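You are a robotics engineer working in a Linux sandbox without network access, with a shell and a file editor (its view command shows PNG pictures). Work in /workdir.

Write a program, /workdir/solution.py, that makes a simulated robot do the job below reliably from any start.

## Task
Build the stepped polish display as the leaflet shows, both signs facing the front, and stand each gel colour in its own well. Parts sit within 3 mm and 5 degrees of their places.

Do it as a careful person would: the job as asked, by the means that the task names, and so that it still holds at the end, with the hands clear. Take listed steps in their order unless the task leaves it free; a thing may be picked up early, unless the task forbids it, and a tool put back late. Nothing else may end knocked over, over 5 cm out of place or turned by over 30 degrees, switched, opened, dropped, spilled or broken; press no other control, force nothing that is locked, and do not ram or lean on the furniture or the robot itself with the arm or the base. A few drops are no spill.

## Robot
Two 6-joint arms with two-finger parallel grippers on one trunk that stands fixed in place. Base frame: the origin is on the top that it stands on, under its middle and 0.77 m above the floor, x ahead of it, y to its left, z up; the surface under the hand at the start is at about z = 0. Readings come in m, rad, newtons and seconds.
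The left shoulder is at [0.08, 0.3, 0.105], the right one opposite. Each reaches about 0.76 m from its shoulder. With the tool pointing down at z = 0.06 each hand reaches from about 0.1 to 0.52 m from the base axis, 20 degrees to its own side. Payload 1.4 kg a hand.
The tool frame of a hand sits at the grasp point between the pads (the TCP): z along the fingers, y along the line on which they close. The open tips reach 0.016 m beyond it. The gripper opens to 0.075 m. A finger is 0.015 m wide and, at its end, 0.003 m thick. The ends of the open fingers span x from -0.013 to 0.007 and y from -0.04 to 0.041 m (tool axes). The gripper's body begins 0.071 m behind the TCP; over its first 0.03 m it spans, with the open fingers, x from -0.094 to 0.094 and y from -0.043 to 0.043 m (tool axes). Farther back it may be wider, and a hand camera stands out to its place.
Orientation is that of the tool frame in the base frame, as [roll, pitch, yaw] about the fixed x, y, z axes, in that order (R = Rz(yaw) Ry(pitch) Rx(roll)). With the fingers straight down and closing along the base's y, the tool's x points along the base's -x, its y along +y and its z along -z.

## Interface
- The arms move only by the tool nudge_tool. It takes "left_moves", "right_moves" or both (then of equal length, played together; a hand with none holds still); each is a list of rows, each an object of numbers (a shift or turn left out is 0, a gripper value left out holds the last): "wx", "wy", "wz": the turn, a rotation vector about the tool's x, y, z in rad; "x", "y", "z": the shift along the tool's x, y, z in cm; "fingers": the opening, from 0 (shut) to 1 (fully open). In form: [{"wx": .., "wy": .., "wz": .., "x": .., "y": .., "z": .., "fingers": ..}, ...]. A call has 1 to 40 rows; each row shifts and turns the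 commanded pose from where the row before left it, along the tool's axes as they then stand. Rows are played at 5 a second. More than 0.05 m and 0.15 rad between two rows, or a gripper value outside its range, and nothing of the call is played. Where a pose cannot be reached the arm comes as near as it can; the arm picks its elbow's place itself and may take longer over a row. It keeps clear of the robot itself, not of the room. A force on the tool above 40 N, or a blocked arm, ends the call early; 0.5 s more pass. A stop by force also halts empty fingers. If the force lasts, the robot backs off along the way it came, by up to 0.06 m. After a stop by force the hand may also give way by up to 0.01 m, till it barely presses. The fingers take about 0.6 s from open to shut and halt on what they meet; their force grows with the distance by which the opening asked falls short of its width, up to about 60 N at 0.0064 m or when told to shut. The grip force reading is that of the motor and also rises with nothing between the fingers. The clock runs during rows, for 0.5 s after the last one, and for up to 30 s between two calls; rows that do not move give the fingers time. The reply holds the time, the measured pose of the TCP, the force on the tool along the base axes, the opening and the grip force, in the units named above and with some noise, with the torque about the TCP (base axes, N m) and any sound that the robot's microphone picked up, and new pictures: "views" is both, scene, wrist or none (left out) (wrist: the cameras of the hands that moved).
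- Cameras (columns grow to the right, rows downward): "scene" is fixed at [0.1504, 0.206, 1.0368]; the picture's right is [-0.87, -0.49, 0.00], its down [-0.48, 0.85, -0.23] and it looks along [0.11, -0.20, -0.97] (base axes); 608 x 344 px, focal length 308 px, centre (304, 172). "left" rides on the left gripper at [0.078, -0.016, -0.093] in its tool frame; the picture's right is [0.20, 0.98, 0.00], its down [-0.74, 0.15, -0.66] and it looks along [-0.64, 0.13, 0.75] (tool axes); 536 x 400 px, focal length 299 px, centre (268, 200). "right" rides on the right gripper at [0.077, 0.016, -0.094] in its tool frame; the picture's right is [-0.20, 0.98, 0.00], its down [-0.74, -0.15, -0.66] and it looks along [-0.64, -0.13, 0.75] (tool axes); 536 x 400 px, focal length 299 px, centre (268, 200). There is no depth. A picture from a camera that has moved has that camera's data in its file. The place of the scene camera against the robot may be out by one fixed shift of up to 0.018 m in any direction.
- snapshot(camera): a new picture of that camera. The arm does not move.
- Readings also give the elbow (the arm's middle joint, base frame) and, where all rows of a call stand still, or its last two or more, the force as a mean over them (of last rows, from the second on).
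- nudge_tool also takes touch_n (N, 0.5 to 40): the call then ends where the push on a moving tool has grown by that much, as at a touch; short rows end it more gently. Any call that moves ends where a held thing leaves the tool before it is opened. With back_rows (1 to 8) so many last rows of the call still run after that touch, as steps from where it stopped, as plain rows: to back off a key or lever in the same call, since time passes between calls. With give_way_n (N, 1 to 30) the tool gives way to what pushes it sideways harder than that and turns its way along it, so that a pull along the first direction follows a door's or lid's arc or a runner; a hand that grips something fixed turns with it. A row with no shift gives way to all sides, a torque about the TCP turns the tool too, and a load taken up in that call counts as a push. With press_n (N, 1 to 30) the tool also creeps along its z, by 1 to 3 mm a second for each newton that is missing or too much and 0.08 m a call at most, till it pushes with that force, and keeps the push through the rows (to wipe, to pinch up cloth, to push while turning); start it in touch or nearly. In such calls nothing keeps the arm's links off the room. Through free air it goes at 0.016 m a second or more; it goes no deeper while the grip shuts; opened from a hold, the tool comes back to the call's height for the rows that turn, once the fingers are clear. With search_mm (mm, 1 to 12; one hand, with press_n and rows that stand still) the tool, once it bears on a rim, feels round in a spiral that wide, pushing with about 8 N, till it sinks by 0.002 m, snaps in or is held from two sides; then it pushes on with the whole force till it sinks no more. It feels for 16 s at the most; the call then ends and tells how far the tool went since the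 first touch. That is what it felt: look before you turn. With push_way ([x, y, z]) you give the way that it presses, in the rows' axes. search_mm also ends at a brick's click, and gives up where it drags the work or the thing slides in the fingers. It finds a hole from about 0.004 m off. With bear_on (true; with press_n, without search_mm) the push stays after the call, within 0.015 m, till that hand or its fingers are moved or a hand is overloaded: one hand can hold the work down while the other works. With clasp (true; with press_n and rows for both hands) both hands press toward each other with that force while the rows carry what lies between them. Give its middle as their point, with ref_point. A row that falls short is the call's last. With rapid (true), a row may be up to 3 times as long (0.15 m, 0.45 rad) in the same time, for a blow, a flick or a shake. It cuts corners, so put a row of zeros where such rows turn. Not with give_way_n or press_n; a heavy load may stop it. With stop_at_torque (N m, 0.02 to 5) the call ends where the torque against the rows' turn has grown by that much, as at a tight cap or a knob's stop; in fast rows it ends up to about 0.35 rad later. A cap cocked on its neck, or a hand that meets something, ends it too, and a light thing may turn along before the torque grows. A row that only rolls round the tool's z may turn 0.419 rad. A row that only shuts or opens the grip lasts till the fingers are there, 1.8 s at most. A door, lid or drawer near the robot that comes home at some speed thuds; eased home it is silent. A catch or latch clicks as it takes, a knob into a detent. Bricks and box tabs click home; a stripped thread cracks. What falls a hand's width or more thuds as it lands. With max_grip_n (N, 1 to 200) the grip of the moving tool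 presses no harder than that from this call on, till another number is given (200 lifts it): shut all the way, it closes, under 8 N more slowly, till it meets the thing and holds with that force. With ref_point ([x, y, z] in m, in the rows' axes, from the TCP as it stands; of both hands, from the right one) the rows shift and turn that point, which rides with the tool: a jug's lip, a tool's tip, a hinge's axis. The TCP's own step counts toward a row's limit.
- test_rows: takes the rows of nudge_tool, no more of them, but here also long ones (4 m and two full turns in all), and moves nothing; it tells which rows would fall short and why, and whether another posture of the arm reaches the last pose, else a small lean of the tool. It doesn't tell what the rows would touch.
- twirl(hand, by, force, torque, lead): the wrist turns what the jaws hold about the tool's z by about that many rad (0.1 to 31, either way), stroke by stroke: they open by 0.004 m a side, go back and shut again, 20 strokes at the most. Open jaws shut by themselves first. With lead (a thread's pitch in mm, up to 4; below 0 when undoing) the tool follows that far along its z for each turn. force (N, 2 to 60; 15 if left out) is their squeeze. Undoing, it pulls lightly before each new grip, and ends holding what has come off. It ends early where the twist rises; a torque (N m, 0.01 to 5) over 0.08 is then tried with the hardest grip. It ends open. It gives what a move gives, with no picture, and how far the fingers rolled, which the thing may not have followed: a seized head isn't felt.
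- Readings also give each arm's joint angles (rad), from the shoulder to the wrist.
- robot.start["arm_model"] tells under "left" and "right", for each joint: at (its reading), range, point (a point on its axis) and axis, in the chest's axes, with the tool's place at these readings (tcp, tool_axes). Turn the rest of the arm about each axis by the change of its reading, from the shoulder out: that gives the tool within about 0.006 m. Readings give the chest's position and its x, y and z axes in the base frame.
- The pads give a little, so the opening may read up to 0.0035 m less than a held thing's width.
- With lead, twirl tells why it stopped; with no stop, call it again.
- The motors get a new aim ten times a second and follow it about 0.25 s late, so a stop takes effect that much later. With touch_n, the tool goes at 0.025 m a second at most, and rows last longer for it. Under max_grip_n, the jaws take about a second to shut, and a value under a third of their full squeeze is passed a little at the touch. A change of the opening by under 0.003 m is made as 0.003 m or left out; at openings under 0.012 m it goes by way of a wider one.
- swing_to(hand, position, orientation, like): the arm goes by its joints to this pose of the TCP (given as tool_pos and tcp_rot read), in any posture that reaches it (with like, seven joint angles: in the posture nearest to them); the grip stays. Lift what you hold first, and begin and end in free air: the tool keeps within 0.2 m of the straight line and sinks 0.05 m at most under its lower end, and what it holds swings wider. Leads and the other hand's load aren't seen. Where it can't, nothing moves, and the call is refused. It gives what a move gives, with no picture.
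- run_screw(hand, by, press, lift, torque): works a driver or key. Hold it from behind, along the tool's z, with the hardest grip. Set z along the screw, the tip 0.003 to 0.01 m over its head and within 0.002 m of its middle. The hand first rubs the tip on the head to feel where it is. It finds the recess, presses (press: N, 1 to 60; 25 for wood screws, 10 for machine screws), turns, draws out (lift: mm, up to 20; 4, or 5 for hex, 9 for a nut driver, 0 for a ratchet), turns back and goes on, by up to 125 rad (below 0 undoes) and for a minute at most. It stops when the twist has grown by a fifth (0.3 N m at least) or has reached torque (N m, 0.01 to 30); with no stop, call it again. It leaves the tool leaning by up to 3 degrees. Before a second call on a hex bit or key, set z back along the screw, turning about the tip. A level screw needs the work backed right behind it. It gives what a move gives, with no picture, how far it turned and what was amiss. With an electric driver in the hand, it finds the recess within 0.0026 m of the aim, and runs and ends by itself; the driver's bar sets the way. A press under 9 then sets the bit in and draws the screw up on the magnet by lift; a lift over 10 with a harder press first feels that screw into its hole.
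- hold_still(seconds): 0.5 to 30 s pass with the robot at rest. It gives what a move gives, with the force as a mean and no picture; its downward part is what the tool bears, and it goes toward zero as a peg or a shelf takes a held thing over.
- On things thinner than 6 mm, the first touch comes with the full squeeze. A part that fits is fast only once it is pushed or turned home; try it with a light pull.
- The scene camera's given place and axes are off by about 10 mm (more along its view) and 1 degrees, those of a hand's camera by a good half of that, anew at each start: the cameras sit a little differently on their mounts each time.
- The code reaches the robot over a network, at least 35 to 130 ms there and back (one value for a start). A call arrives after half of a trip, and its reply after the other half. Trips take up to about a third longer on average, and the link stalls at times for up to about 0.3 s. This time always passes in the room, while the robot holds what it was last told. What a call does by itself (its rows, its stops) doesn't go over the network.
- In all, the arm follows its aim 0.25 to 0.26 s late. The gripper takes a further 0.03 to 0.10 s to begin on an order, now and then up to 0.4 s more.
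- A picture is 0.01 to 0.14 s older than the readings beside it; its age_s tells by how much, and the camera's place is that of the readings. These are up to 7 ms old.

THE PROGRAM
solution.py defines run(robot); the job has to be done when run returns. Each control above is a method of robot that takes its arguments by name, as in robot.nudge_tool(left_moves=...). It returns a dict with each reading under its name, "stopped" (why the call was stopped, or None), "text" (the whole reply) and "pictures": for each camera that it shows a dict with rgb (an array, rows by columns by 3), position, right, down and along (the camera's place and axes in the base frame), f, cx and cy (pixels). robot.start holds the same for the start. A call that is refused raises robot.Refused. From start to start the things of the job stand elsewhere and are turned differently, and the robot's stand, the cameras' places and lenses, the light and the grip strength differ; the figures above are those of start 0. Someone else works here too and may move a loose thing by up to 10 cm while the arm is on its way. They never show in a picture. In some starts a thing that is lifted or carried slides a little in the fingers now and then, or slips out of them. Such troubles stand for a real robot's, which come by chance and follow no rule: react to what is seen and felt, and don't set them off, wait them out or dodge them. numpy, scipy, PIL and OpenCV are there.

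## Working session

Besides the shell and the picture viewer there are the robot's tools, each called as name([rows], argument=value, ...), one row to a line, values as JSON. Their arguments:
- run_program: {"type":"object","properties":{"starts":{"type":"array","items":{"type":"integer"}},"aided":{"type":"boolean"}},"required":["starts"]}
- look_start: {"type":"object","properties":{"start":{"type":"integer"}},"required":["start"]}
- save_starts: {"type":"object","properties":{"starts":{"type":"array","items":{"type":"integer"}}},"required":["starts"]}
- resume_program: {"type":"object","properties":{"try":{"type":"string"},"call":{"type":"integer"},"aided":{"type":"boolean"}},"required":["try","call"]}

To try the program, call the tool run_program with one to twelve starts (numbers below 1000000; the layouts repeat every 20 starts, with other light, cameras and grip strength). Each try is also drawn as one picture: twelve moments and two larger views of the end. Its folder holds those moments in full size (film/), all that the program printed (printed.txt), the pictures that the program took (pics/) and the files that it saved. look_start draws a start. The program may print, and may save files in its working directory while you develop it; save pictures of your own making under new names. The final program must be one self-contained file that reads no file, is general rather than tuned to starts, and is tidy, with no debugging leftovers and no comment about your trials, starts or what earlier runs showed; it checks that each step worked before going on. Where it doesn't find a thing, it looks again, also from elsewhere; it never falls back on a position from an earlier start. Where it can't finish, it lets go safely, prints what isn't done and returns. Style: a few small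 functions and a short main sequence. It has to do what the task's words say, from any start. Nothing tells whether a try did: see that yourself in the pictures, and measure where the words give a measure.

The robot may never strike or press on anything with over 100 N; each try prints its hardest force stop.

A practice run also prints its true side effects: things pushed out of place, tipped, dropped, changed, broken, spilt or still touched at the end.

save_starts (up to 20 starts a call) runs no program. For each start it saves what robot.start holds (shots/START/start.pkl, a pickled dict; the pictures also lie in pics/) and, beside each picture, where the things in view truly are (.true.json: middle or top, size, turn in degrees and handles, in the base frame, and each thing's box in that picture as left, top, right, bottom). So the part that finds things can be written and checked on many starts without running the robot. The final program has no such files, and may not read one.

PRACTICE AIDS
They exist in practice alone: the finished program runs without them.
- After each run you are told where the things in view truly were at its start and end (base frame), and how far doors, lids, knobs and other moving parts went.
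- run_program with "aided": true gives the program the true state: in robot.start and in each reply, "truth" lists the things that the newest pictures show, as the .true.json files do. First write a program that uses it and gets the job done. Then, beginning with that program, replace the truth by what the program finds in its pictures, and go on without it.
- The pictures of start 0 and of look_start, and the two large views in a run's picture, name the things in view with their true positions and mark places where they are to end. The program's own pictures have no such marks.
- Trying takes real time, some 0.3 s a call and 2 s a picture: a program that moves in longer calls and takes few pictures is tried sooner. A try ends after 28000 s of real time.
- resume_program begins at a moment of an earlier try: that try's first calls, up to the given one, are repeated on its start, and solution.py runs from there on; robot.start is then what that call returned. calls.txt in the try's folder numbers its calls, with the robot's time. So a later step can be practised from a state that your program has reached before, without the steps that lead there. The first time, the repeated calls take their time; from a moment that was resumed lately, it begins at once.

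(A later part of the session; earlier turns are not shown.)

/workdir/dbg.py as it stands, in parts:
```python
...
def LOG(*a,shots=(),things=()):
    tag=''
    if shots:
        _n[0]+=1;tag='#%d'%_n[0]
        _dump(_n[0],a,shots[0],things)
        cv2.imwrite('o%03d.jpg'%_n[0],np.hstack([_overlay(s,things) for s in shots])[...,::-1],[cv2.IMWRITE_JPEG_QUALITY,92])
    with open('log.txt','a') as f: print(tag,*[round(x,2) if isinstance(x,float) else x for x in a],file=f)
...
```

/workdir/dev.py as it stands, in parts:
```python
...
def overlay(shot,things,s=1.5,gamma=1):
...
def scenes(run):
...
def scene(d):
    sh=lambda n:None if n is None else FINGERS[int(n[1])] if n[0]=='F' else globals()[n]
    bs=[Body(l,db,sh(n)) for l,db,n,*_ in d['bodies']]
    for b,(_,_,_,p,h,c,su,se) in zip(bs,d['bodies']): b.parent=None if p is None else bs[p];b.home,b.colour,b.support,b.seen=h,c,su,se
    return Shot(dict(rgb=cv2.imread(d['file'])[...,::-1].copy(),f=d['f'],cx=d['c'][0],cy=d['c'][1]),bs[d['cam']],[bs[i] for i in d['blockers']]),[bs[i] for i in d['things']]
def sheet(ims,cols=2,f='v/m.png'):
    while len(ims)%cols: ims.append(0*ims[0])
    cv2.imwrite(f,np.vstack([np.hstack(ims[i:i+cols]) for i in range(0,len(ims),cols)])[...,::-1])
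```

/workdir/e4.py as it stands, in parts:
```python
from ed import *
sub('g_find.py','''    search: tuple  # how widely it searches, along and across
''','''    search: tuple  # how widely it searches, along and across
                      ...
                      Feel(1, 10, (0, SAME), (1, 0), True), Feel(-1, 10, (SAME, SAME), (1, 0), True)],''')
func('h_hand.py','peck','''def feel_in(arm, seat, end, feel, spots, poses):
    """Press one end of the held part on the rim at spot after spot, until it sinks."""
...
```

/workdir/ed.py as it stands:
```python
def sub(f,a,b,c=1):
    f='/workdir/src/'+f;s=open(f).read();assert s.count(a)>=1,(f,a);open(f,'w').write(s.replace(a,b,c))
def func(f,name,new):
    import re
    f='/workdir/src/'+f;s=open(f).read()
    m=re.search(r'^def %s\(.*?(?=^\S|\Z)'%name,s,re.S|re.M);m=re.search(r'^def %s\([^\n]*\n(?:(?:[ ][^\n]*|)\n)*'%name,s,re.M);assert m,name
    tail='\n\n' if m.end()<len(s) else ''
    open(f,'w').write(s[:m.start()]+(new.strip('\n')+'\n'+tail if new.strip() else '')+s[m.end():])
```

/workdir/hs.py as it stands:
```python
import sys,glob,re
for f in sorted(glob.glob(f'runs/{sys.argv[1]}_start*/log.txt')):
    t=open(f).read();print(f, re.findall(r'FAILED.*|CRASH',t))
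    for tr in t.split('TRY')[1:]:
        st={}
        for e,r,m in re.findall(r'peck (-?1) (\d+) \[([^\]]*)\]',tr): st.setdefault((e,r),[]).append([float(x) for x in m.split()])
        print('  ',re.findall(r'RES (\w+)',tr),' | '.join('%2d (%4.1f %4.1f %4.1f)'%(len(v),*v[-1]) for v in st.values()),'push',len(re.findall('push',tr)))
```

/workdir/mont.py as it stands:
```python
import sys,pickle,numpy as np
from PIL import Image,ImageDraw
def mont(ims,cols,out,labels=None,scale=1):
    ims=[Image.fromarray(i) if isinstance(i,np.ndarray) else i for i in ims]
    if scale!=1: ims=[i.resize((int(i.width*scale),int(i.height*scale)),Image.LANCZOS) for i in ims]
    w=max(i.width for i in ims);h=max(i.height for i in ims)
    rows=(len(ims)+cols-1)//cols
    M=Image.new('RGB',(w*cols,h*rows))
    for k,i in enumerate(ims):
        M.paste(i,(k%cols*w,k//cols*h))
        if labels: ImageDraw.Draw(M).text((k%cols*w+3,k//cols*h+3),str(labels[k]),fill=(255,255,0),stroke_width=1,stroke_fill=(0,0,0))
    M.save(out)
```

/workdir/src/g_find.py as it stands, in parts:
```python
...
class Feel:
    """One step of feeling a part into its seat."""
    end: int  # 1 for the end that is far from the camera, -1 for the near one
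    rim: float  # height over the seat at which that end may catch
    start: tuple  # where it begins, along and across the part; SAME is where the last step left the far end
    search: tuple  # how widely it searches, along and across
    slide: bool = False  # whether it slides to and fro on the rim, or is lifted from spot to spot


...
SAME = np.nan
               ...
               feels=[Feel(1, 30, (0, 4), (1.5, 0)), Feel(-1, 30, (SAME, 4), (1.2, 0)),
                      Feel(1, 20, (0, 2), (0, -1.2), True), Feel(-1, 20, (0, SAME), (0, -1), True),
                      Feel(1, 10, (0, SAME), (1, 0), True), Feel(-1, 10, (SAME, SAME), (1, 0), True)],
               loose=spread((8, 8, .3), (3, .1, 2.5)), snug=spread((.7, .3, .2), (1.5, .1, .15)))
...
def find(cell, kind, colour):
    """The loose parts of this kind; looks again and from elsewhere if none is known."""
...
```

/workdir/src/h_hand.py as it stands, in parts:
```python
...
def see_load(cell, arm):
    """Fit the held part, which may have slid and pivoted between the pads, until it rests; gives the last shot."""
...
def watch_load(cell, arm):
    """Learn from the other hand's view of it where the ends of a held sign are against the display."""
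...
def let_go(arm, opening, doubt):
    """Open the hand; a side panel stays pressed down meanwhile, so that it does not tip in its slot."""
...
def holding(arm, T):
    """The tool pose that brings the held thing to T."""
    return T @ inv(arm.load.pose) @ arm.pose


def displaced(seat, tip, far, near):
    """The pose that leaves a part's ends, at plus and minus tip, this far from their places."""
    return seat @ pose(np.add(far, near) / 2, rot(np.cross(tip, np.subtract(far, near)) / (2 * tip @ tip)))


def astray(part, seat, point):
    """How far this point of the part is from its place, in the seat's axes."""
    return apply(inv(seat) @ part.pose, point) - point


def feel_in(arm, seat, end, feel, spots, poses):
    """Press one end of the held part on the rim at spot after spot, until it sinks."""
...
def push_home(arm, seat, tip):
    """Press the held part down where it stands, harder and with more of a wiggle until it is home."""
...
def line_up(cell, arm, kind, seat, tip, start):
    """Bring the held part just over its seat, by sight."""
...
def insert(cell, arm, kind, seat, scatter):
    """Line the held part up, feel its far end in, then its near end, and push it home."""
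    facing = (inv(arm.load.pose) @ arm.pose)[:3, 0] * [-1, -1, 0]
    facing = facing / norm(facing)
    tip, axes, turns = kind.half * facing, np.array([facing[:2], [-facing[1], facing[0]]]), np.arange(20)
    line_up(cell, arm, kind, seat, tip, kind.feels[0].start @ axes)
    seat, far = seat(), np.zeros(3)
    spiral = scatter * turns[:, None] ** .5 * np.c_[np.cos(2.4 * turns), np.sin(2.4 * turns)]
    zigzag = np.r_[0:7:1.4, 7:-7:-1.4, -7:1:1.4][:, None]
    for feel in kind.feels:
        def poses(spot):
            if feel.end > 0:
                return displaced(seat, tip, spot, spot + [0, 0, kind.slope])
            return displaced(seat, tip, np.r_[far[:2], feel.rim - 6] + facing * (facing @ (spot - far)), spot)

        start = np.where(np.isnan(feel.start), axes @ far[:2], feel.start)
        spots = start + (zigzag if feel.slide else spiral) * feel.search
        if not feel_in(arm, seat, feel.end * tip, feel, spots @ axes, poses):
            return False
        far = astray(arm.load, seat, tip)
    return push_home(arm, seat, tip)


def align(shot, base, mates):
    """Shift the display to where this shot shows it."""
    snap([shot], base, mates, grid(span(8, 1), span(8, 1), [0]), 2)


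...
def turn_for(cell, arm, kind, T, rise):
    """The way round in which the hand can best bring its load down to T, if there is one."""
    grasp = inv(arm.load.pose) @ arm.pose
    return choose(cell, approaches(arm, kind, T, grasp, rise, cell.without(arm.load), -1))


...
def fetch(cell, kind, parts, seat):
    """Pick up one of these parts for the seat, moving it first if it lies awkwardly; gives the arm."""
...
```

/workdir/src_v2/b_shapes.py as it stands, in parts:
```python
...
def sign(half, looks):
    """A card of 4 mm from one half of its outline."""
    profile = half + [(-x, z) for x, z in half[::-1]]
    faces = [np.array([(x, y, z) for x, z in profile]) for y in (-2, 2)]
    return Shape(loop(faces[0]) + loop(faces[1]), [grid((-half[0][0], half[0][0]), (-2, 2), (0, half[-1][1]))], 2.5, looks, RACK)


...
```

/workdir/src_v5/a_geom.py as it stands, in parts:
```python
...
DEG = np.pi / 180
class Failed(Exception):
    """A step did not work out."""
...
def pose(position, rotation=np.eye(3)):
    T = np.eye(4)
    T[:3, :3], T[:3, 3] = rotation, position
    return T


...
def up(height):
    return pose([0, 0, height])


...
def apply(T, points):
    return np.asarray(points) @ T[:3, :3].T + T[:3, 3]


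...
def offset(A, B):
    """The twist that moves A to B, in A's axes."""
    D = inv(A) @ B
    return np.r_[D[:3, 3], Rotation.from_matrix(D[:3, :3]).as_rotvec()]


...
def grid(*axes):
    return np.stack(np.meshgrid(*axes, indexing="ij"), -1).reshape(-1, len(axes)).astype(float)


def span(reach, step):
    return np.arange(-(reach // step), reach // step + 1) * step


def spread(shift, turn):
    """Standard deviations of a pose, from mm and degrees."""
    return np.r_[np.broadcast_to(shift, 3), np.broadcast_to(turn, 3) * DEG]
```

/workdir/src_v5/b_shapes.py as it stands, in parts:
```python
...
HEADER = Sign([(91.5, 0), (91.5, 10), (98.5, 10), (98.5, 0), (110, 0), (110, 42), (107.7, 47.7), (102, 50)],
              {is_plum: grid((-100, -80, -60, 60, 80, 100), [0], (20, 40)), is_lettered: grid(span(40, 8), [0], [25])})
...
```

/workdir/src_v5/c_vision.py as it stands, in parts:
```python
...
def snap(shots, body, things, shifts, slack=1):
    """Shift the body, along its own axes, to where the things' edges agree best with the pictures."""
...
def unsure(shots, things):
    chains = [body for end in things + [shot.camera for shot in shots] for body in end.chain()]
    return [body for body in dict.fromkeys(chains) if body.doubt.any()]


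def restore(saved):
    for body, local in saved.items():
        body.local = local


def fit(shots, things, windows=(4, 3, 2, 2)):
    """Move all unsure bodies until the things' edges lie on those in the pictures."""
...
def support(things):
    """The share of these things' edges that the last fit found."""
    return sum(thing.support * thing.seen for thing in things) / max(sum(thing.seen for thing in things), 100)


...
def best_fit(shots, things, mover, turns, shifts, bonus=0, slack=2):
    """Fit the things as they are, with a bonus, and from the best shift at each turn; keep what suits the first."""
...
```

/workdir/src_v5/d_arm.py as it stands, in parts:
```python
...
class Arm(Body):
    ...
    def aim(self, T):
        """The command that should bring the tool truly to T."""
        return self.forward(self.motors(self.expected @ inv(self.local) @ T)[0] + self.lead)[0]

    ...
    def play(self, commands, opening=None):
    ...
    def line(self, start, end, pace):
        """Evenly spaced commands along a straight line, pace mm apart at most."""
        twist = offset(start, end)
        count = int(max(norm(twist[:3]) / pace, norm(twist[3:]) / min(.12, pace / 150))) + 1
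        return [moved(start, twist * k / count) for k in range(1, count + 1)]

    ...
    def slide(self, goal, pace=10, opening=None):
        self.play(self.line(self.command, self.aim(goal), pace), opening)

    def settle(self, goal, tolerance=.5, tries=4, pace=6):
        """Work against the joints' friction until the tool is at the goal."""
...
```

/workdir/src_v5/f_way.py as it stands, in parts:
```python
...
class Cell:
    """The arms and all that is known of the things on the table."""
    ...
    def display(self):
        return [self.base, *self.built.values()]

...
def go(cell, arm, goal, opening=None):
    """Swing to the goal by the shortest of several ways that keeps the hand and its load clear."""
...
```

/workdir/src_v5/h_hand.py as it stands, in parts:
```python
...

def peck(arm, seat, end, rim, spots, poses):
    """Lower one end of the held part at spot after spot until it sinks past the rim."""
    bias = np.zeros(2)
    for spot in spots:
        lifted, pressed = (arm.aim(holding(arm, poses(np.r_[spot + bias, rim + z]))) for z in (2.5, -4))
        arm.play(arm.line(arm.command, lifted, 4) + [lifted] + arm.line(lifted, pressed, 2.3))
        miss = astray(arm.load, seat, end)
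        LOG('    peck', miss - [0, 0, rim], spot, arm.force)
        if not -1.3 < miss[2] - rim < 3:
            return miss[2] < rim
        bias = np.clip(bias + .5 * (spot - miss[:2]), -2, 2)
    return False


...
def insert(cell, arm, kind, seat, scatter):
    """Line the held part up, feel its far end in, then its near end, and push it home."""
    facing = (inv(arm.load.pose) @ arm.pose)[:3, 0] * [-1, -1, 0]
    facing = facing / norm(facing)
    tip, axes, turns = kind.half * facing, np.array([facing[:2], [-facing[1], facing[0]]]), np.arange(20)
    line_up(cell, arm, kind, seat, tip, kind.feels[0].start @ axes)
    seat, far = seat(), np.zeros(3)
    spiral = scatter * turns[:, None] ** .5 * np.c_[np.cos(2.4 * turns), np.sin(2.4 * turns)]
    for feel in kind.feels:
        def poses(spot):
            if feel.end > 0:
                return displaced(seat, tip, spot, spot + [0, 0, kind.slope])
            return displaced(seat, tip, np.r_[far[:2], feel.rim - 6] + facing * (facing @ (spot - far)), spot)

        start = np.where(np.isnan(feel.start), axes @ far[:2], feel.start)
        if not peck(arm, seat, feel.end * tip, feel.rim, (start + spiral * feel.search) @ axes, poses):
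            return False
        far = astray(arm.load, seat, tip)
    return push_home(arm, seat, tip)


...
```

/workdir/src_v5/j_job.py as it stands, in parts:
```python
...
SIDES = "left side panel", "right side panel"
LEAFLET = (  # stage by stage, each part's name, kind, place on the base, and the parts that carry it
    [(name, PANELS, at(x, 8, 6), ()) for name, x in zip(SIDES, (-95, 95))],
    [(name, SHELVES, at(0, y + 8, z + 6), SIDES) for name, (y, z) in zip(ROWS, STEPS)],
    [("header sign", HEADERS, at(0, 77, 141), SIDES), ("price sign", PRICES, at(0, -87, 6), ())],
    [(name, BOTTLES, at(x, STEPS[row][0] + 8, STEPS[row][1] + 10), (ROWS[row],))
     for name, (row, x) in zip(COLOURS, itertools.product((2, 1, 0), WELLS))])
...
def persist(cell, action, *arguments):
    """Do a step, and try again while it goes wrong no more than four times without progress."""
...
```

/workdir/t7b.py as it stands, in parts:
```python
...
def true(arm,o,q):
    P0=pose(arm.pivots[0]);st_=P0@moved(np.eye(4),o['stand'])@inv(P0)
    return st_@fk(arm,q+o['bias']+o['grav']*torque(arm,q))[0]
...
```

```bash
cd /workdir; cat > w1.py <<'E'
from dev import *
import re
for run in ['041_start0','041_start2','041_start4','041_start12','040_start2','040_start10','040_start3','040_start5']:
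    S=scenes(run);print(run)
    for k,d in S.items():
        if d['text']=='watch':
            shot,things=scene(d);seen=things[-1];base=things[0]
            was=seen.local
            seen.doubt=spread((3,3,3),(.3,2,.7))
            fit([shot],things)
            tip=np.array([-95.,0,0])
            print('  ',k,(apply(seen.local,tip)-apply(was,tip)),(apply(seen.local,-tip)-apply(was,-tip)),round(seen.support,2))
E
OMP_NUM_THREADS=1 python3 w1.py
```

```text
041_start0
   85 [-0.03  0.64 -0.03] [-0.04 -0.14  0.06] 0.99
   88 [-0.02  0.71 -0.04] [-0.02 -0.07  0.04] 1.0
   91 [-0.02  0.37  0.02] [-0.03 -0.23  0.07] 0.99
   94 [-0.06  0.32 -0.  ] [-0.06 -0.25  0.1 ] 0.98
   97 [ 0.05  0.67 -0.02] [ 0.04  0.17 -0.03] 1.0
   100 [ 0.01  0.46 -0.06] [ 0.01  0.22 -0.02] 0.97
   103 [-0.01  0.78  0.01] [-0.01 -0.2   0.05] 0.99
   106 [-0.03  0.52 -0.04] [-0.03 -0.06  0.04] 0.99
   109 [-0.07  0.49  0.03] [-0.08 -0.48  0.09] 0.98
   112 [-0.07  0.51 -0.01] [-0.08 -0.34  0.08] 0.98
   115 [-0.09  0.37  0.05] [-0.09 -0.6   0.12] 0.98
   118 [-0.11  0.32  0.  ] [-0.11 -0.51  0.11] 0.99
   121 [-0.15  0.32  0.05] [-0.15 -0.75  0.14] 0.99
   124 [-0.08  0.17 -0.01] [-0.08 -0.29  0.09] 0.99
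   127 [-0.11  0.09  0.06] [-0.11 -0.73  0.14] 0.98
   130 [-0.06  0.35 -0.02] [-0.07 -0.28  0.07] 0.98
041_start2
   54 [ 0.05  2.12 -0.09] [ 0.03 -0.23  0.09] 0.96
   57 [ 0.1   1.88 -0.12] [0.09 0.1  0.  ] 0.94
   60 [-0.04  1.28 -0.04] [-0.04 -0.49  0.13] 0.96
   63 [ 0.08  1.81 -0.11] [ 0.06 -0.01  0.01] 0.95
   66 [ 0.06  2.13 -0.05] [ 0.04 -0.09  0.08] 0.96
   69 [ 0.06  1.77 -0.12] [0.04 0.07 0.02] 0.94
   72 [-0.06  1.67  0.02] [-0.07 -0.69  0.18] 0.95
   75 [-0.    1.72 -0.08] [-0.02 -0.37  0.11] 0.96
   78 [ 0.1   1.88 -0.1 ] [ 0.09  0.42 -0.  ] 0.95
   81 [ 0.13  2.08 -0.12] [ 0.12  0.25 -0.01] 0.95
   84 [ 0.02  2.03 -0.02] [ 0.01 -0.36  0.12] 0.98
   87 [ 0.05  1.91 -0.13] [ 0.03 -0.16  0.06] 0.95
   90 [-0.02  1.82 -0.01] [-0.03 -0.37  0.13] 0.95
   93 [ 0.04  1.76 -0.11] [ 0.02 -0.08  0.05] 0.96
   96 [ 0.03  1.89 -0.04] [ 0.01 -0.14  0.08] 0.99
   99 [ 0.06  1.94 -0.12] [ 0.03 -0.23  0.09] 0.96
041_start4
   78 [ 0.04  1.9  -0.04] [0.01 0.14 0.04] 0.96
   81 [ 0.05  2.23 -0.11] [0.03 0.12 0.01] 0.96
   84 [-0.05  1.29 -0.04] [-0.07 -0.13  0.06] 0.97
   87 [ 0.03  1.77 -0.08] [ 0.01 -0.03  0.05] 0.96
   90 [-0.02  1.26 -0.01] [-0.04 -0.14  0.07] 0.96
   93 [-0.01  1.02 -0.04] [-0.03 -0.3   0.09] 0.95
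041_start12
   61 [ 0.02  1.36 -0.02] [-0.   -0.18  0.09] 0.99
   64 [ 0.02  1.26 -0.05] [ 0.01 -0.36  0.09] 0.98
040_start2
   54 [ 0.05  2.51 -0.07] [ 0.05 -0.21  0.1 ] 0.97
   57 [-0.01  1.66 -0.08] [-0.03 -0.33  0.09] 0.95
   60 [0.02 1.85 0.03] [ 0.02 -0.1   0.06] 0.96
   63 [ 0.01  1.94 -0.11] [-0.01 -0.45  0.12] 0.94
   66 [-0.    1.84 -0.01] [-0.02 -0.46  0.15] 0.97
   69 [-0.02  1.94 -0.09] [-0.05 -0.58  0.17] 0.96
   74 [-0.01  1.83 -0.08] [-0.05 -0.56  0.19] 0.93
   77 [ 0.01  2.31 -0.12] [-0.01 -0.35  0.15] 0.95
   80 [-0.17  1.34  0.06] [-0.18 -1.37  0.35] 0.95
   83 [-0.24  1.07  0.02] [-0.27 -2.07  0.46] 0.95
   86 [-0.16  2.01  0.06] [-0.18 -1.82  0.34] 0.99
   89 [-0.15  1.27 -0.03] [-0.22 -1.95  0.38] 0.93
040_start10
   54 [-0.05  0.74 -0.03] [-0.06 -0.21  0.06] 0.99
   57 [-0.06  0.32  0.01] [-0.07 -0.43  0.09] 0.99
   60 [-0.07  0.52  0.  ] [-0.07 -0.33  0.07] 1.0
   63 [-0.09  0.61  0.02] [-0.09 -0.69  0.15] 0.99
040_start3
   54 [-0.05  0.18  0.02] [-0.06 -0.3   0.06] 1.0
   57 [-0.07  0.14  0.02] [-0.08 -0.38  0.09] 0.98
   60 [-0.11  0.54  0.15] [-0.11 -0.76  0.25] 0.99
   63 [-0.05  0.34  0.  ] [-0.06 -0.34  0.06] 0.99
040_start5
   55 [-0.02  0.33 -0.01] [-0.02 -0.16  0.02] 0.99
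   58 [-0.    1.   -0.05] [-0.01 -0.35  0.09] 0.98
```

```bash
cd /workdir; for r in 037 038 036 035; do for d in runs/${r}_start*; do echo $d; awk '/===== header/{p=1} /===== price/{p=0} p' $d/log.txt | grep -E 'push' | cut -c1-70 | tail -3; done; done 2>/dev/null | head -70
```

```text
runs/037_start1
   push [-3.13  2.76  0.1 ] [-3.13  2.67  0.76] [ 0.7 -0.1 -0.1]
runs/037_start11
   push [-1.68 -0.25  1.05] [-1.68 -0.79  0.61] [-0.2  0.7  0.5]
runs/037_start6
   push [-3.2   0.87  2.19] [-3.2   0.1   1.42] [0.  0.5 1.5]
   push [-3.96 -0.08  1.49] [-3.97 -0.65  1.12] [-0.7  0.4  1.2]
runs/037_start7
   push [ 1.93  1.69 -0.26] [ 1.92  0.76 -0.06] [-0.2  0.6  1.3]
runs/037_start8
   push [-0.15  3.27 -0.43] [-0.15  3.11 -0.43] [-1.3  1.4  0.3]
runs/037_start9
   push [-5.23  1.99  1.08] [-5.23  1.64  0.79] [-0.7  0.6  2.1]
runs/038_start1
   push [-5.7   3.06  1.01] [-5.7   2.94  0.23] [0.2 0.5 2.2]
   push [-8.11  1.88  0.44] [-8.11  2.93  0.38] [0.4 0.  1.9]
   push [-5.75  2.61  0.3 ] [-5.75  2.47  0.36] [ 0.4 -0.8  2. ]
runs/038_start9
   push [-2.57  0.53  1.34] [-2.57  0.67  1.01] [0.8 0.6 2. ]
   push [-3.09  0.33  1.25] [-3.09  0.47  0.9 ] [0.5 0.7 1.6]
runs/036_start8
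runs/035_start8
```

```bash
cd /workdir; cat > w2.py <<'E'
from dev import *
ims=[]
for run,ks in [('041_start0',[86,89]),('041_start2',[55,58]),('040_start10',[55,58])]:
    S=scenes(run)
    for k in ks:
        shot,things=scene(S[k]);part=things[-1];base=things[0]
        was=inv(base.pose)@part.pose
        fit([shot],things)
        print(run,k,offset(was,inv(base.pose)@part.pose)/spread(1,1),[(t.seen,round(t.support,2)) for t in things])
        im=overlay(shot,things,3,.7)[:600,450:1050];ims.append(np.ascontiguousarray(im))
sheet(ims,3)
E
OMP_NUM_THREADS=1 python3 w2.py
```

```text
041_start0 86 [ 2.79  0.32 -0.02 -0.1  -0.01 -0.  ] [(1, np.float64(0.05)), (127, np.float64(0.9)), (0, 0.0), (0, 0.0), (15, np.float64(0.75)), (74, np.float64(1.0)), (137, np.float64(0.96))]
041_start0 89 [ 2.79  0.   -0.22 -0.01 -0.02 -0.01] [(6, np.float64(0.3)), (93, np.float64(0.96)), (0, 0.0), (0, 0.0), (26, np.float64(1.0)), (88, np.float64(1.0)), (137, np.float64(0.96))]
041_start2 55 [ 0.05  0.15 -0.87 -0.04 -0.08  0.01] [(0, 0.0), (155, np.float64(0.88)), (0, 0.0), (0, 0.0), (9, np.float64(0.45)), (61, np.float64(1.0)), (129, np.float64(0.91))]
041_start2 58 [ 1.1  -0.05 -0.24  0.01 -0.05 -0.01] [(4, np.float64(0.2)), (94, np.float64(0.87)), (0, 0.0), (0, 0.0), (16, np.float64(0.8)), (75, np.float64(1.0)), (129, np.float64(0.95))]
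040_start10 55 [ 2.42  0.22  0.07 -0.05  0.08  0.  ] [(6, np.float64(0.3)), (160, np.float64(0.86)), (0, 0.0), (0, 0.0), (17, np.float64(0.85)), (73, np.float64(1.0)), (129, np.float64(0.98))]
040_start10 58 [ 2.64  0.05  0.   -0.03  0.01 -0.  ] [(13, np.float64(0.65)), (114, np.float64(0.9)), (0, 0.0), (11, np.float64(0.55)), (34, np.float64(1.0)), (95, np.float64(1.0)), (129, np.float64(0.98))]
```

View /workdir/v/m.png

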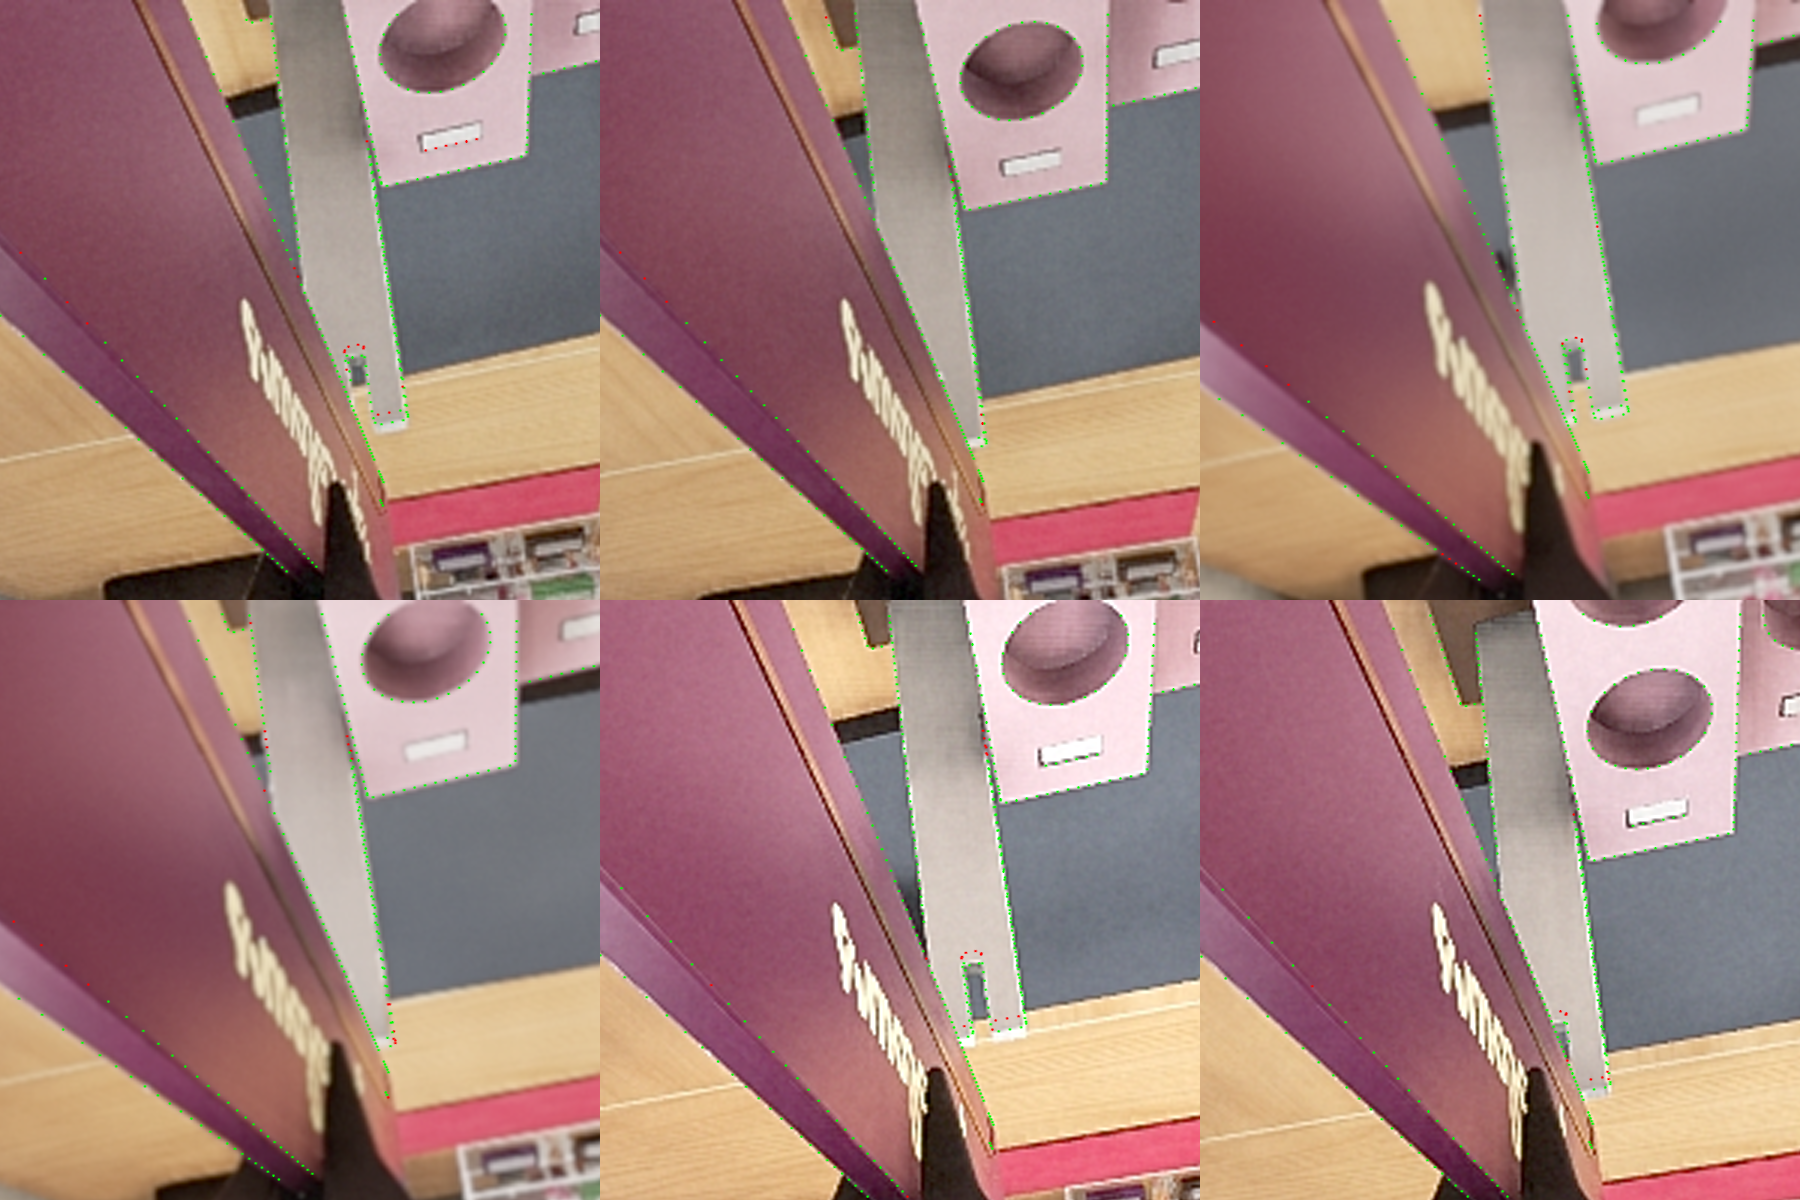

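```bash
cd /workdir; python3 - <<'E'
import glob,json
for s in range(20):
    d={t['name']:t for f in glob.glob(f'shots/{s}/pics/*.true.json') for t in json.load(open(f))['things']}
    print(s,[(n,d[n]['yaw'],d[n]['centre'][:2]) for n in ('header sign','price sign') if n in d])
E
cat > e5.py <<'E'
from ed import *
sub('g_find.py','''    slide: bool = False  # whether it slides to and fro on the rim, or is lifted from spot to spot
''','')
sub('g_find.py','''                      Feel(1, 20, (0, 2), (0, -1.2), True), Feel(-1, 20, (0, SAME), (0, -1), True),
                      Feel(1, 10, (0, SAME), (1, 0), True), Feel(-1, 10, (SAME, SAME), (1, 0), True)],''',
'''                      Feel(1, 20, (0, 0), (0, 1.3)), Feel(-1, 20, (0, SAME), (0, 1.3)),
                      Feel(1, 10, (0, SAME), (2, 0)), Feel(-1, 10, (SAME, SAME), (1.5, 0))],''')
func('h_hand.py','feel_in','''def peck(arm, seat, end, rim, spots, poses):
    """Lower one end of the held part at spot after spot until it sinks past the rim."""
    bias = np.zeros(2)
    for spot in spots:
        lifted, pressed = (arm.aim(holding(arm, poses(np.r_[spot + bias, rim + z]))) for z in (2.5, -4))
        arm.play(arm.line(arm.command, lifted, 4) + [lifted] + arm.line(lifted, pressed, 2.3))
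        miss = astray(arm.load, seat, end)
        LOG('    peck', int(np.sign(end @ inv(arm.load.pose)[:3, :3] @ -arm.pose[:3, 0])), rim, miss - [0, 0, rim], spot, arm.force)
        if not -1.3 < miss[2] - rim < 3:
            return miss[2] < rim
        bias = np.clip(bias + .5 * (spot - miss[:2]), -2, 2)
    return False
''')
sub('h_hand.py','''        spots = start + (zigzag if feel.slide else spiral) * feel.search
        if not feel_in(arm, seat, feel.end * tip, feel, spots @ axes, poses):''',
'''        if not peck(arm, seat, feel.end * tip, feel.rim, (start + spiral * feel.search) @ axes, poses):''')
sub('h_hand.py','''    zigzag = np.r_[0:7:1.4, 7:-7:-1.4, -7:1:1.4][:, None]
''','')
E
python3 e5.py; cat > ex18.py <<'E'

CELL=[]
def SEE(arm,seat,tag):
    cell=CELL[0];part=arm.load;tip=np.array([-95.,0,0])
    rel=inv(cell.base.pose)@seat
    bel=astray(part,seat,tip),astray(part,seat,-tip)
    shot=cell.shot(arm);saved={b:b.local for b in unsure([shot],cell.display+[part])}
    bel=astray(part,seat,tip),astray(part,seat,-tip)
    j=part.parent.local
    best_fit([shot],[part],part.parent,[[0,a*DEG,0] for a in (0,3,-3)],grid([0],[0],span(4,1)),bonus=.13)
    snap([shot],cell.base,cell.display,grid(span(5,1),span(5,.5),[0]),1)
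    fit([shot],cell.display+[part]);s2=cell.base.pose@rel
    LOG('      SEE',tag,'bel',bel[0],bel[1][1:],'corr',astray(part,s2,tip)-bel[0],(astray(part,s2,-tip)-bel[1])[1:],'jaws',offset(j,part.parent.local)/spread(1,1),[(t.seen,round(t.support,2)) for t in (cell.built[SIDES[0]],part)],shots=[shot],things=cell.display+[part])
    restore(saved)
_peck=peck
def peck(arm,seat,end,rim,spots,poses):
    if arm.load.shape is not HEADER: return _peck(arm,seat,end,rim,spots,poses)
    if rim==30 and end[0]<0: SEE(arm,seat,'hover')
    r=_peck(arm,seat,end,rim,spots[:3],poses)
    SEE(arm,seat,rim)
    if not r:
        r=_peck(arm,seat,end,rim,spots[3:],poses);SEE(arm,seat,rim)
    return r
def run(robot):
    cell = Cell(robot);CELL.append(cell)
    persist(cell, survey)
    for arm in cell.arms[::-1]:
        persist(cell, take_stock, arm)
    persist(cell, turn_base)
    for stage in LEAFLET[:2]:
        for step in stage: persist(cell, build, *step)
    name,kind,home,carriers=LEAFLET[2][0]
    LOG('=====',name)
    seat=functools.partial(seat_of,cell,kind,home,carriers)
    arm=fetch(cell,kind,find(cell,kind,None),seat());part=arm.load
    turn=turn_for(cell,arm,kind,seat(),50)
    go(cell,arm,holding(arm,up(50)@seat()@turn))
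    for k in range(4):
        LOG('TRY',k)
        ok=insert(cell,arm,kind,lambda:seat()@turn,.6)
        LOG('RES',ok)
        if k==3 and ok:
            let_go(arm,kind.opening,kind.loose);arm.slide(up(50)@arm.pose,8);break
        arm.slide(up(kind.depth + 10 - astray(part, seat(), np.zeros(3))[2]) @ arm.pose, 4)
        arm.slide(holding(arm,up(50)@seat()@turn),4)
E
./build.sh ex18.py
```

```text
0 [('header sign', 179.0, [0.321, -0.511]), ('price sign', -86.0, [0.436, 0.292])]
1 [('header sign', -165.0, [0.239, -0.575]), ('price sign', -89.0, [0.38, 0.257])]
2 [('header sign', 179.0, [0.237, -0.473]), ('price sign', -94.0, [0.379, 0.34])]
3 [('header sign', -173.0, [0.308, -0.518]), ('price sign', -89.0, [0.43, 0.25])]
4 [('header sign', 179.0, [0.335, -0.5]), ('price sign', -88.0, [0.43, 0.291])]
5 [('header sign', 179.0, [0.31, -0.511]), ('price sign', -90.0, [0.435, 0.281])]
6 [('header sign', -166.0, [0.268, -0.481]), ('price sign', -86.0, [0.381, 0.356])]
7 [('header sign', 180.0, [0.274, -0.51]), ('price sign', -88.0, [0.381, 0.291])]
8 [('header sign', -178.0, [0.347, -0.464]), ('price sign', -94.0, [0.434, 0.339])]
9 [('header sign', -170.0, [0.281, -0.471]), ('price sign', -94.0, [0.439, 0.325])]
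10 [('header sign', 179.0, [0.282, -0.462]), ('price sign', -89.0, [0.381, 0.318])]
11 [('header sign', 180.0, [0.304, -0.5]), ('price sign', -91.0, [0.433, 0.267])]
12 [('header sign', -177.0, [0.3, -0.479]), ('price sign', -87.0, [0.439, 0.315])]
13 [('header sign', -179.0, [0.257, -0.548]), ('price sign', -93.0, [0.432, 0.225])]
14 [('header sign', -178.0, [0.273, -0.48]), ('price sign', -91.0, [0.382, 0.336])]
15 [('header sign', 179.0, [0.319, -0.527]), ('price sign', -88.0, [0.43, 0.301])]
16 [('header sign', -171.0, [0.264, -0.529]), ('price sign', -90.0, [0.435, 0.281])]
17 [('header sign', -173.0, [0.323, -0.528]), ('price sign', -92.0, [0.433, 0.258])]
18 [('header sign', -173.0, [0.266, -0.48]), ('price sign', -85.0, [0.379, 0.35])]
19 [('header sign', 178.0, [0.282, -0.525]), ('price sign', -90.0, [0.435, 0.281])]
```

run_program(starts=[2,4])

```text
start 2: the program ran to its end; ended at 674 s after 501 calls; force stops 0; side effects: wj header is still touched; picture: runs/042_start2/film.png
truly, at the start (base frame, m): display base middle [0.289, 0.034, 0.008], turned -88.0 degrees; header sign middle [0.237, -0.473, 0.029], turned 179.0 degrees; price sign middle [0.379, 0.34, 0.022], turned -94.0 degrees; bottle shelf middle [0.175, 0.358, 0.02], turned -93.0 degrees; bottle shelf middle [0.248, 0.35, 0.02], turned -95.0 degrees; bottle shelf middle [0.32, 0.341, 0.02], turned -94.0 degrees; side panel middle [0.245, -0.423, 0.087], turned -91.0 degrees; side panel middle [0.246, -0.373, 0.087], turned -91.0 degrees; pink gel polish middle [0.304, -0.214, 0.04], turned -90.0 degrees; red gel polish middle [0.188, -0.272, 0.04], turned -90.0 degrees; orange gel polish middle [0.377, -0.16, 0.04], turned 147.0 degrees; yellow gel polish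 middle [0.246, -0.214, 0.04], turned -90.0 degrees; green gel polish middle [0.362, -0.272, 0.04], turned -90.0 degrees; teal gel polish middle [0.188, -0.156, 0.04], turned -90.0 degrees; blue gel polish middle [0.246, -0.272, 0.04], turned -90.0 degrees; purple gel polish middle [0.362, -0.214, 0.04], turned -90.0 degrees
truly, at the end (base frame, m): display base middle [0.255, 0.033, 0.008], turned -90.0 degrees; header sign middle [0.33, 0.029, 0.215], turned -89.0 degrees; price sign middle [0.379, 0.34, 0.022], turned -94.0 degrees; bottle shelf middle [0.206, 0.033, 0.034], turned 90.0 degrees; bottle shelf middle [0.252, 0.033, 0.059], turned 90.0 degrees; bottle shelf middle [0.299, 0.033, 0.084], turned 90.0 degrees; side panel middle [0.264, 0.128, 0.089], turned -90.0 degrees; side panel middle [0.263, -0.062, 0.089], turned -90.0 degrees; pink gel polish middle [0.304, -0.214, 0.04], turned -90.0 degrees; orange gel polish middle [0.377, -0.16, 0.04], turned 147.0 degrees; yellow gel polish middle [0.246, -0.214, 0.04], turned -90.0 degrees; teal gel polish middle [0.188, -0.156, 0.04], turned -90.0 degrees; purple gel polish middle [0.362, -0.214, 0.04], turned -90.0 degrees; white gel polish middle [0.246, -0.156, 0.04], turned -90.0 degrees; brown gel polish middle [0.188, -0.214, 0.04], turned -90.0 degrees; black gel polish middle [0.304, -0.156, 0.04], turned -90.0 degrees

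start 4: the program ran to its end; ended at 580 s after 472 calls; force stops 0; side effects: none; picture: runs/042_start4/film.png
truly, at the start (base frame, m): display base middle [0.252, -0.009, 0.008], turned -162.0 degrees; header sign middle [0.335, -0.5, 0.029], turned 179.0 degrees; price sign middle [0.43, 0.291, 0.022], turned -88.0 degrees; bottle shelf middle [0.225, 0.287, 0.02], turned -87.0 degrees; bottle shelf middle [0.298, 0.286, 0.02], turned -89.0 degrees; bottle shelf middle [0.365, 0.349, 0.02], turned -89.0 degrees; side panel middle [0.344, -0.45, 0.087], turned -91.0 degrees; side panel middle [0.345, -0.4, 0.087], turned -91.0 degrees; pink gel polish middle [0.354, -0.264, 0.04], turned -90.0 degrees; red gel polish middle [0.238, -0.322, 0.04], turned -90.0 degrees; orange gel polish middle [0.412, -0.206, 0.04], turned -90.0 degrees; yellow gel polish middle [0.296, -0.264, 0.04], turned -90.0 degrees; green gel polish middle [0.412, -0.322, 0.04], turned -90.0 degrees; teal gel polish middle [0.25, -0.198, 0.04], turned 158.0 degrees; blue gel polish middle [0.296, -0.322, 0.04], turned -90.0 degrees; purple gel polish middle [0.412, -0.264, 0.04], turned -90.0 degrees
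truly, at the end (base frame, m): display base middle [0.252, -0.001, 0.008], turned -90.0 degrees; header sign middle [0.329, -0.001, 0.166], turned -90.0 degrees; price sign middle [0.43, 0.291, 0.022], turned -88.0 degrees; bottle shelf middle [0.203, 0.0, 0.034], turned -90.0 degrees; bottle shelf middle [0.249, 0.0, 0.059], turned -91.0 degrees; bottle shelf middle [0.295, -0.001, 0.084], turned 90.0 degrees; side panel middle [0.259, -0.096, 0.089], turned -90.0 degrees; side panel middle [0.261, 0.094, 0.089], turned -90.0 degrees; pink gel polish middle [0.354, -0.264, 0.04], turned -90.0 degrees; red gel polish middle [0.238, -0.322, 0.04], turned -90.0 degrees; orange gel polish middle [0.412, -0.206, 0.04], turned -90.0 degrees; yellow gel polish middle [0.296, -0.264, 0.04], turned -90.0 degrees; green gel polish middle [0.412, -0.322, 0.04], turned -90.0 degrees; teal gel polish middle [0.25, -0.198, 0.04], turned 158.0 degrees; blue gel polish middle [0.296, -0.322, 0.04], turned -90.0 degrees; purple gel polish middle [0.412, -0.264, 0.04], turned -90.0 degrees
```

```bash
cd /workdir; python3 hs.py 042; grep -E 'SEE|TRY|RES' runs/042_start2/log.txt | cut -c1-170 | head -40
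```

```text
runs/042_start2/log.txt ['FAILED build no free way for the right hand']
   ['False']  1 (-0.3 -3.9 -6.7) |  1 (-0.4 -3.9 -6.0) | 20 ( 0.8 -0.6  0.3) push 0
   ['False']  1 (-0.4 -2.8 -6.1) |  1 ( 0.1 -3.8 -6.0) | 20 (-1.9 -3.3  1.1) push 0
   ['False']  1 (-0.6 -3.4 -3.0) |  1 ( 0.2 -4.1 -3.3) | 20 ( 0.5 -1.0  0.7) push 0
   ['False']  1 (-0.6 -4.0 -4.6) |  1 ( 0.7 -4.0 -5.5) | 20 ( 0.7 -0.9  1.0) push 0
runs/042_start4/log.txt []
   ['False']  1 (-0.7 -3.9 -3.5) |  1 ( 0.1 -5.3 -4.6) | 20 (-1.8 -2.2  2.5) push 0
   ['True']  1 ( 0.2 -3.2 -7.3) |  1 ( 2.2 -2.7 -5.6) |  1 ( 0.8  1.6 -4.0) |  1 (-1.1  0.9 -6.5) |  9 (-2.0  0.5 -4.8) |  1 (-0.6  2.0 -5.6) push 2
   ['False']  1 (-0.2 -4.5 -4.1) |  1 ( 0.9 -4.4 -3.1) | 20 (-0.5 -3.4  0.8) push 0
   ['True']  1 (-1.2 -3.6 -4.0) |  1 (-1.2 -2.5 -5.4) |  1 (-2.6  0.5 -3.0) |  1 (-2.4  1.9 -4.3) |  1 (-1.5  1.3 -2.5) |  1 (-1.1  1.7 -5.0) push 1
 TRY 0
#59       SEE hover bel [ 2.24 -5.01 32.04] [-4.89 38.03] corr [2.47 0.39 0.05] [-0.15 -0.04] jaws [-0.    0.    0.01 -0.01 -0.01 -0.01] [(97, 0.89), (129, 0.96)]
#60       SEE 30 bel [ 1.55 -4.67 22.68] [-4.38 28.93] corr [ 1.84  0.08 -0.24] [-0.41 -0.18] jaws [-0.   -0.01  0.   -0.02 -0.01 -0.  ] [(96, 0.81), (124, 0.95)]
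#61       SEE 30 bel [ 1.7  -6.36 20.48] [-4.92 23.76] corr [ 0.84 -1.82 -0.39] [-1.49 -0.3 ] jaws [-0.    0.   -0.01 -0.02 -0.01 -0.  ] [(73, 0.96), (122, 0.93)]
#62       SEE 20 bel [ 0.66 -0.46 20.24] [ 0.34 22.71] corr [ 0.75 -2.18 -0.39] [-1.76 -0.44] jaws [-0.   -0.01  0.01 -0.01 -0.02 -0.01] [(101, 0.93), (121, 0.94)]
#63       SEE 20 bel [ 2.55 -1.76 20.08] [-0.93 22.64] corr [ 1.04 -0.37 -0.04] [-0.18  0.03] jaws [ 0.   -0.01 -0.04 -0.01  0.06  0.05] [(102, 0.9), (122, 0.93)]
 RES False
 TRY 1
#70       SEE hover bel [ 2.38 -5.73 32.9 ] [-5.72 38.55] corr [ 1.86 -0.14 -0.44] [-0.14 -0.22] jaws [ 0.    0.   -0.02  0.01 -0.03 -0.03] [(95, 0.93), (129, 0.96)]
#71       SEE 30 bel [ 1.26 -4.19 23.56] [-4.58 29.38] corr [ 1.27 -1.67 -0.67] [-1.12 -0.25] jaws [-0.   -0.01 -0.01 -0.01 -0.03 -0.02] [(93, 0.84), (124, 0.92)]
#72       SEE 30 bel [ 2.   -4.47 21.12] [-4.82 23.73] corr [ 0.62 -2.58 -0.6 ] [-1.82 -0.12] jaws [-0.   -0.01 -0.01 -0.02 -0.03 -0.02] [(87, 0.89), (123, 0.96)]
#73       SEE 20 bel [-0.51  0.28 20.55] [ 0.66 22.81] corr [ 1.35 -2.23 -0.26] [-1.18 -0.29] jaws [ 0.   -0.02 -0.01 -0.01 -0.02  0.  ] [(100, 0.91), (122, 0.96)]
#74       SEE 20 bel [-0.04 -3.68 20.62] [-3.5  24.25] corr [ 1.78 -1.34 -0.32] [-0.8  -0.37] jaws [-0.   -0.01 -0.01 -0.02  0.05 -0.01] [(94, 0.9), (122, 0.94)]
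 RES False
 TRY 2
#81       SEE hover bel [ 1.08 -5.76 32.29] [-5.19 37.85] corr [ 2.16  0.29 -0.52] [ 0.22 -0.31] jaws [-0.    0.01 -0.03  0.01 -0.07 -0.04] [(95, 0.91), (129, 0.94)]
#82       SEE 30 bel [ 1.04 -4.75 26.58] [-4.69 32.34] corr [ 1.6  -0.56 -0.57] [-0.32 -0.27] jaws [ 0.   -0.01 -0.02 -0.01 -0.07 -0.03] [(96, 0.89), (124, 0.93)]
#83       SEE 30 bel [ 2.17 -6.1  23.29] [-5.05 26.76] corr [ 0.56 -2.07 -0.5 ] [-1.38 -0.02] jaws [-0.    0.01 -0.05  0.   -0.07 -0.05] [(79, 0.89), (124, 0.91)]
#84       SEE 20 bel [ 0.78 -0.24 20.04] [ 0.86 23.39] corr [ 0.47 -2.23 -0.03] [-1.49  0.1 ] jaws [-0.   -0.   -0.05  0.01 -0.08 -0.04] [(103, 0.9), (122, 0.94)]
#85       SEE 20 bel [ 2.31 -2.05 20.55] [-1.08 24.01] corr [ 1.25 -0.09 -0.15] [0.06 0.06] jaws [-0.    0.01 -0.04 -0.03  0.06  0.01] [(105, 0.91), (123, 0.94)]
 RES False
 TRY 3
#92       SEE hover bel [ 2.15 -5.06 32.2 ] [-5.28 37.88] corr [1.9  0.84 0.23] [0.96 0.18] jaws [-0.    0.02 -0.03 -0.   -0.01 -0.01] [(99, 0.9), (129, 0.92)]
#93       SEE 30 bel [ 2.16 -3.95 25.  ] [-4.36 30.53] corr [ 1.2  -1.27 -0.52] [-0.89 -0.17] jaws [-0.    0.01 -0.03 -0.01 -0.04 -0.03] [(95, 0.79), (124, 0.92)]
#94       SEE 30 bel [ 2.99 -5.6  21.73] [-4.78 24.27] corr [ 0.27 -2.23 -0.85] [-1.47 -0.15] jaws [-0.    0.02 -0.04 -0.01 -0.07 -0.05] [(89, 0.84), (124, 0.94)]
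#95       SEE 20 bel [ 0.46 -0.45 20.78] [ 1.16 23.74] corr [ 1.09 -2.29 -0.44] [-1.32 -0.34] jaws [ 0.    0.01 -0.03 -0.01 -0.05 -0.01] [(102, 0.89), (122, 0.96)]
#96       SEE 20 bel [ 2.61 -2.26 20.63] [-0.72 24.05] corr [ 1.21 -0.37 -0.31] [-0.24 -0.21] jaws [-0.    0.01 -0.06 -0.    0.05 -0.02] [(104, 0.91), (123, 0.93)]
 RES False
```

```bash
cd /workdir; cat > e6.py <<'E'
from ed import *
func('h_hand.py','peck','''def sight(cell, arm, afresh=False):
    """Learn from the pictures where the held part is against the display."""
    shot, part = see_load(cell, arm), arm.load
    if afresh:
        align(shot, cell.base, cell.display)
    fit([shot], cell.display + [part], (6, 4, 3, 2, 2))
    LOG('align', [round(t.support, 2) for t in cell.display + [part]], shots=[shot], things=cell.display + [part])
    if support(cell.display) < .5:
        raise Failed("the display is not where it was")
    if part.shape is HEADER:
        watch_load(cell, arm)


def peck(cell, arm, seat, end, rim, spots, poses):
    """Lower one end of the held part at spot after spot until it sinks past the rim, looking in between."""
    bias = np.zeros(2)
    for k, spot in enumerate(spots):
        lifted, pressed = (arm.aim(holding(arm, poses(np.r_[spot + bias, rim + z]))) for z in (2.5, -4))
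        arm.play(arm.line(arm.command, lifted, 4) + [lifted] + arm.line(lifted, pressed, 2.3))
        miss = astray(arm.load, seat(), end)
        LOG('    peck', int(np.sign(end @ inv(arm.load.pose)[:3, :3] @ -arm.pose[:3, 0])), rim, miss - [0, 0, rim], spot, arm.force)
        if not -1.3 < miss[2] - rim < 3:
            return miss[2] < rim
        bias = np.clip(bias + .5 * (spot - miss[:2]), -2, 2)
        if k % 2 == 0:
            sight(cell, arm)
            LOG('      seen', astray(arm.load, seat(), end) - [0, 0, rim])
    return False
''')
func('h_hand.py','line_up','''def line_up(cell, arm, kind, seat, tip, start):
    """Bring the held part just over its seat, by sight."""
    front = -(inv(seat()) @ cell.base.pose)[:3, 1] * kind.shy
    for height, shyness, afresh in ((7, .3, True), (3, .05, False)):
        sight(cell, arm, afresh)
        LOG('   is', offset(seat(), arm.load.pose) / spread(1, 1))
        hover = np.r_[start, kind.depth + height] + shyness * front
        arm.settle(holding(arm, displaced(seat(), tip, hover, hover + [0, 0, kind.slope])), .6, 2)
''')
func('h_hand.py','insert','''def insert(cell, arm, kind, seat, scatter):
    """Line the held part up, feel its far end in, then its near end, and push it home."""
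    facing = (inv(arm.load.pose) @ arm.pose)[:3, 0] * [-1, -1, 0]
    facing = facing / norm(facing)
    tip, axes, turns = kind.half * facing, np.array([facing[:2], [-facing[1], facing[0]]]), np.arange(16)
    line_up(cell, arm, kind, seat, tip, kind.feels[0].start @ axes)
    spiral, far = scatter * turns[:, None] ** .5 * np.c_[np.cos(2.4 * turns), np.sin(2.4 * turns)], np.zeros(3)
    for feel in kind.feels:
        def poses(spot):
            if feel.end > 0:
                return displaced(seat(), tip, spot, spot + [0, 0, kind.slope])
            return displaced(seat(), tip, np.r_[far[:2], feel.rim - 6] + facing * (facing @ (spot - far)), spot)

        start = np.where(np.isnan(feel.start), axes @ far[:2], feel.start)
        if not peck(cell, arm, seat, feel.end * tip, feel.rim, (start + spiral * feel.search) @ axes, poses):
            return False
        far = astray(arm.load, seat(), tip)
    return push_home(arm, seat(), tip)
''')
E
python3 e6.py; sed -i '/^CELL=\[\]/,/^def run/{/^def run/!d}; s/;CELL.append(cell)//; s/range(4)/range(7)/; s/k==3/k==6/; s/,\.6)/,.42)/' ex18.py; cat ex18.py | head -8; ./build.sh ex18.py
```

```text
def run(robot):
    cell = Cell(robot)
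    persist(cell, survey)
    for arm in cell.arms[::-1]:
        persist(cell, take_stock, arm)
    persist(cell, turn_base)
    for stage in LEAFLET[:2]:
```

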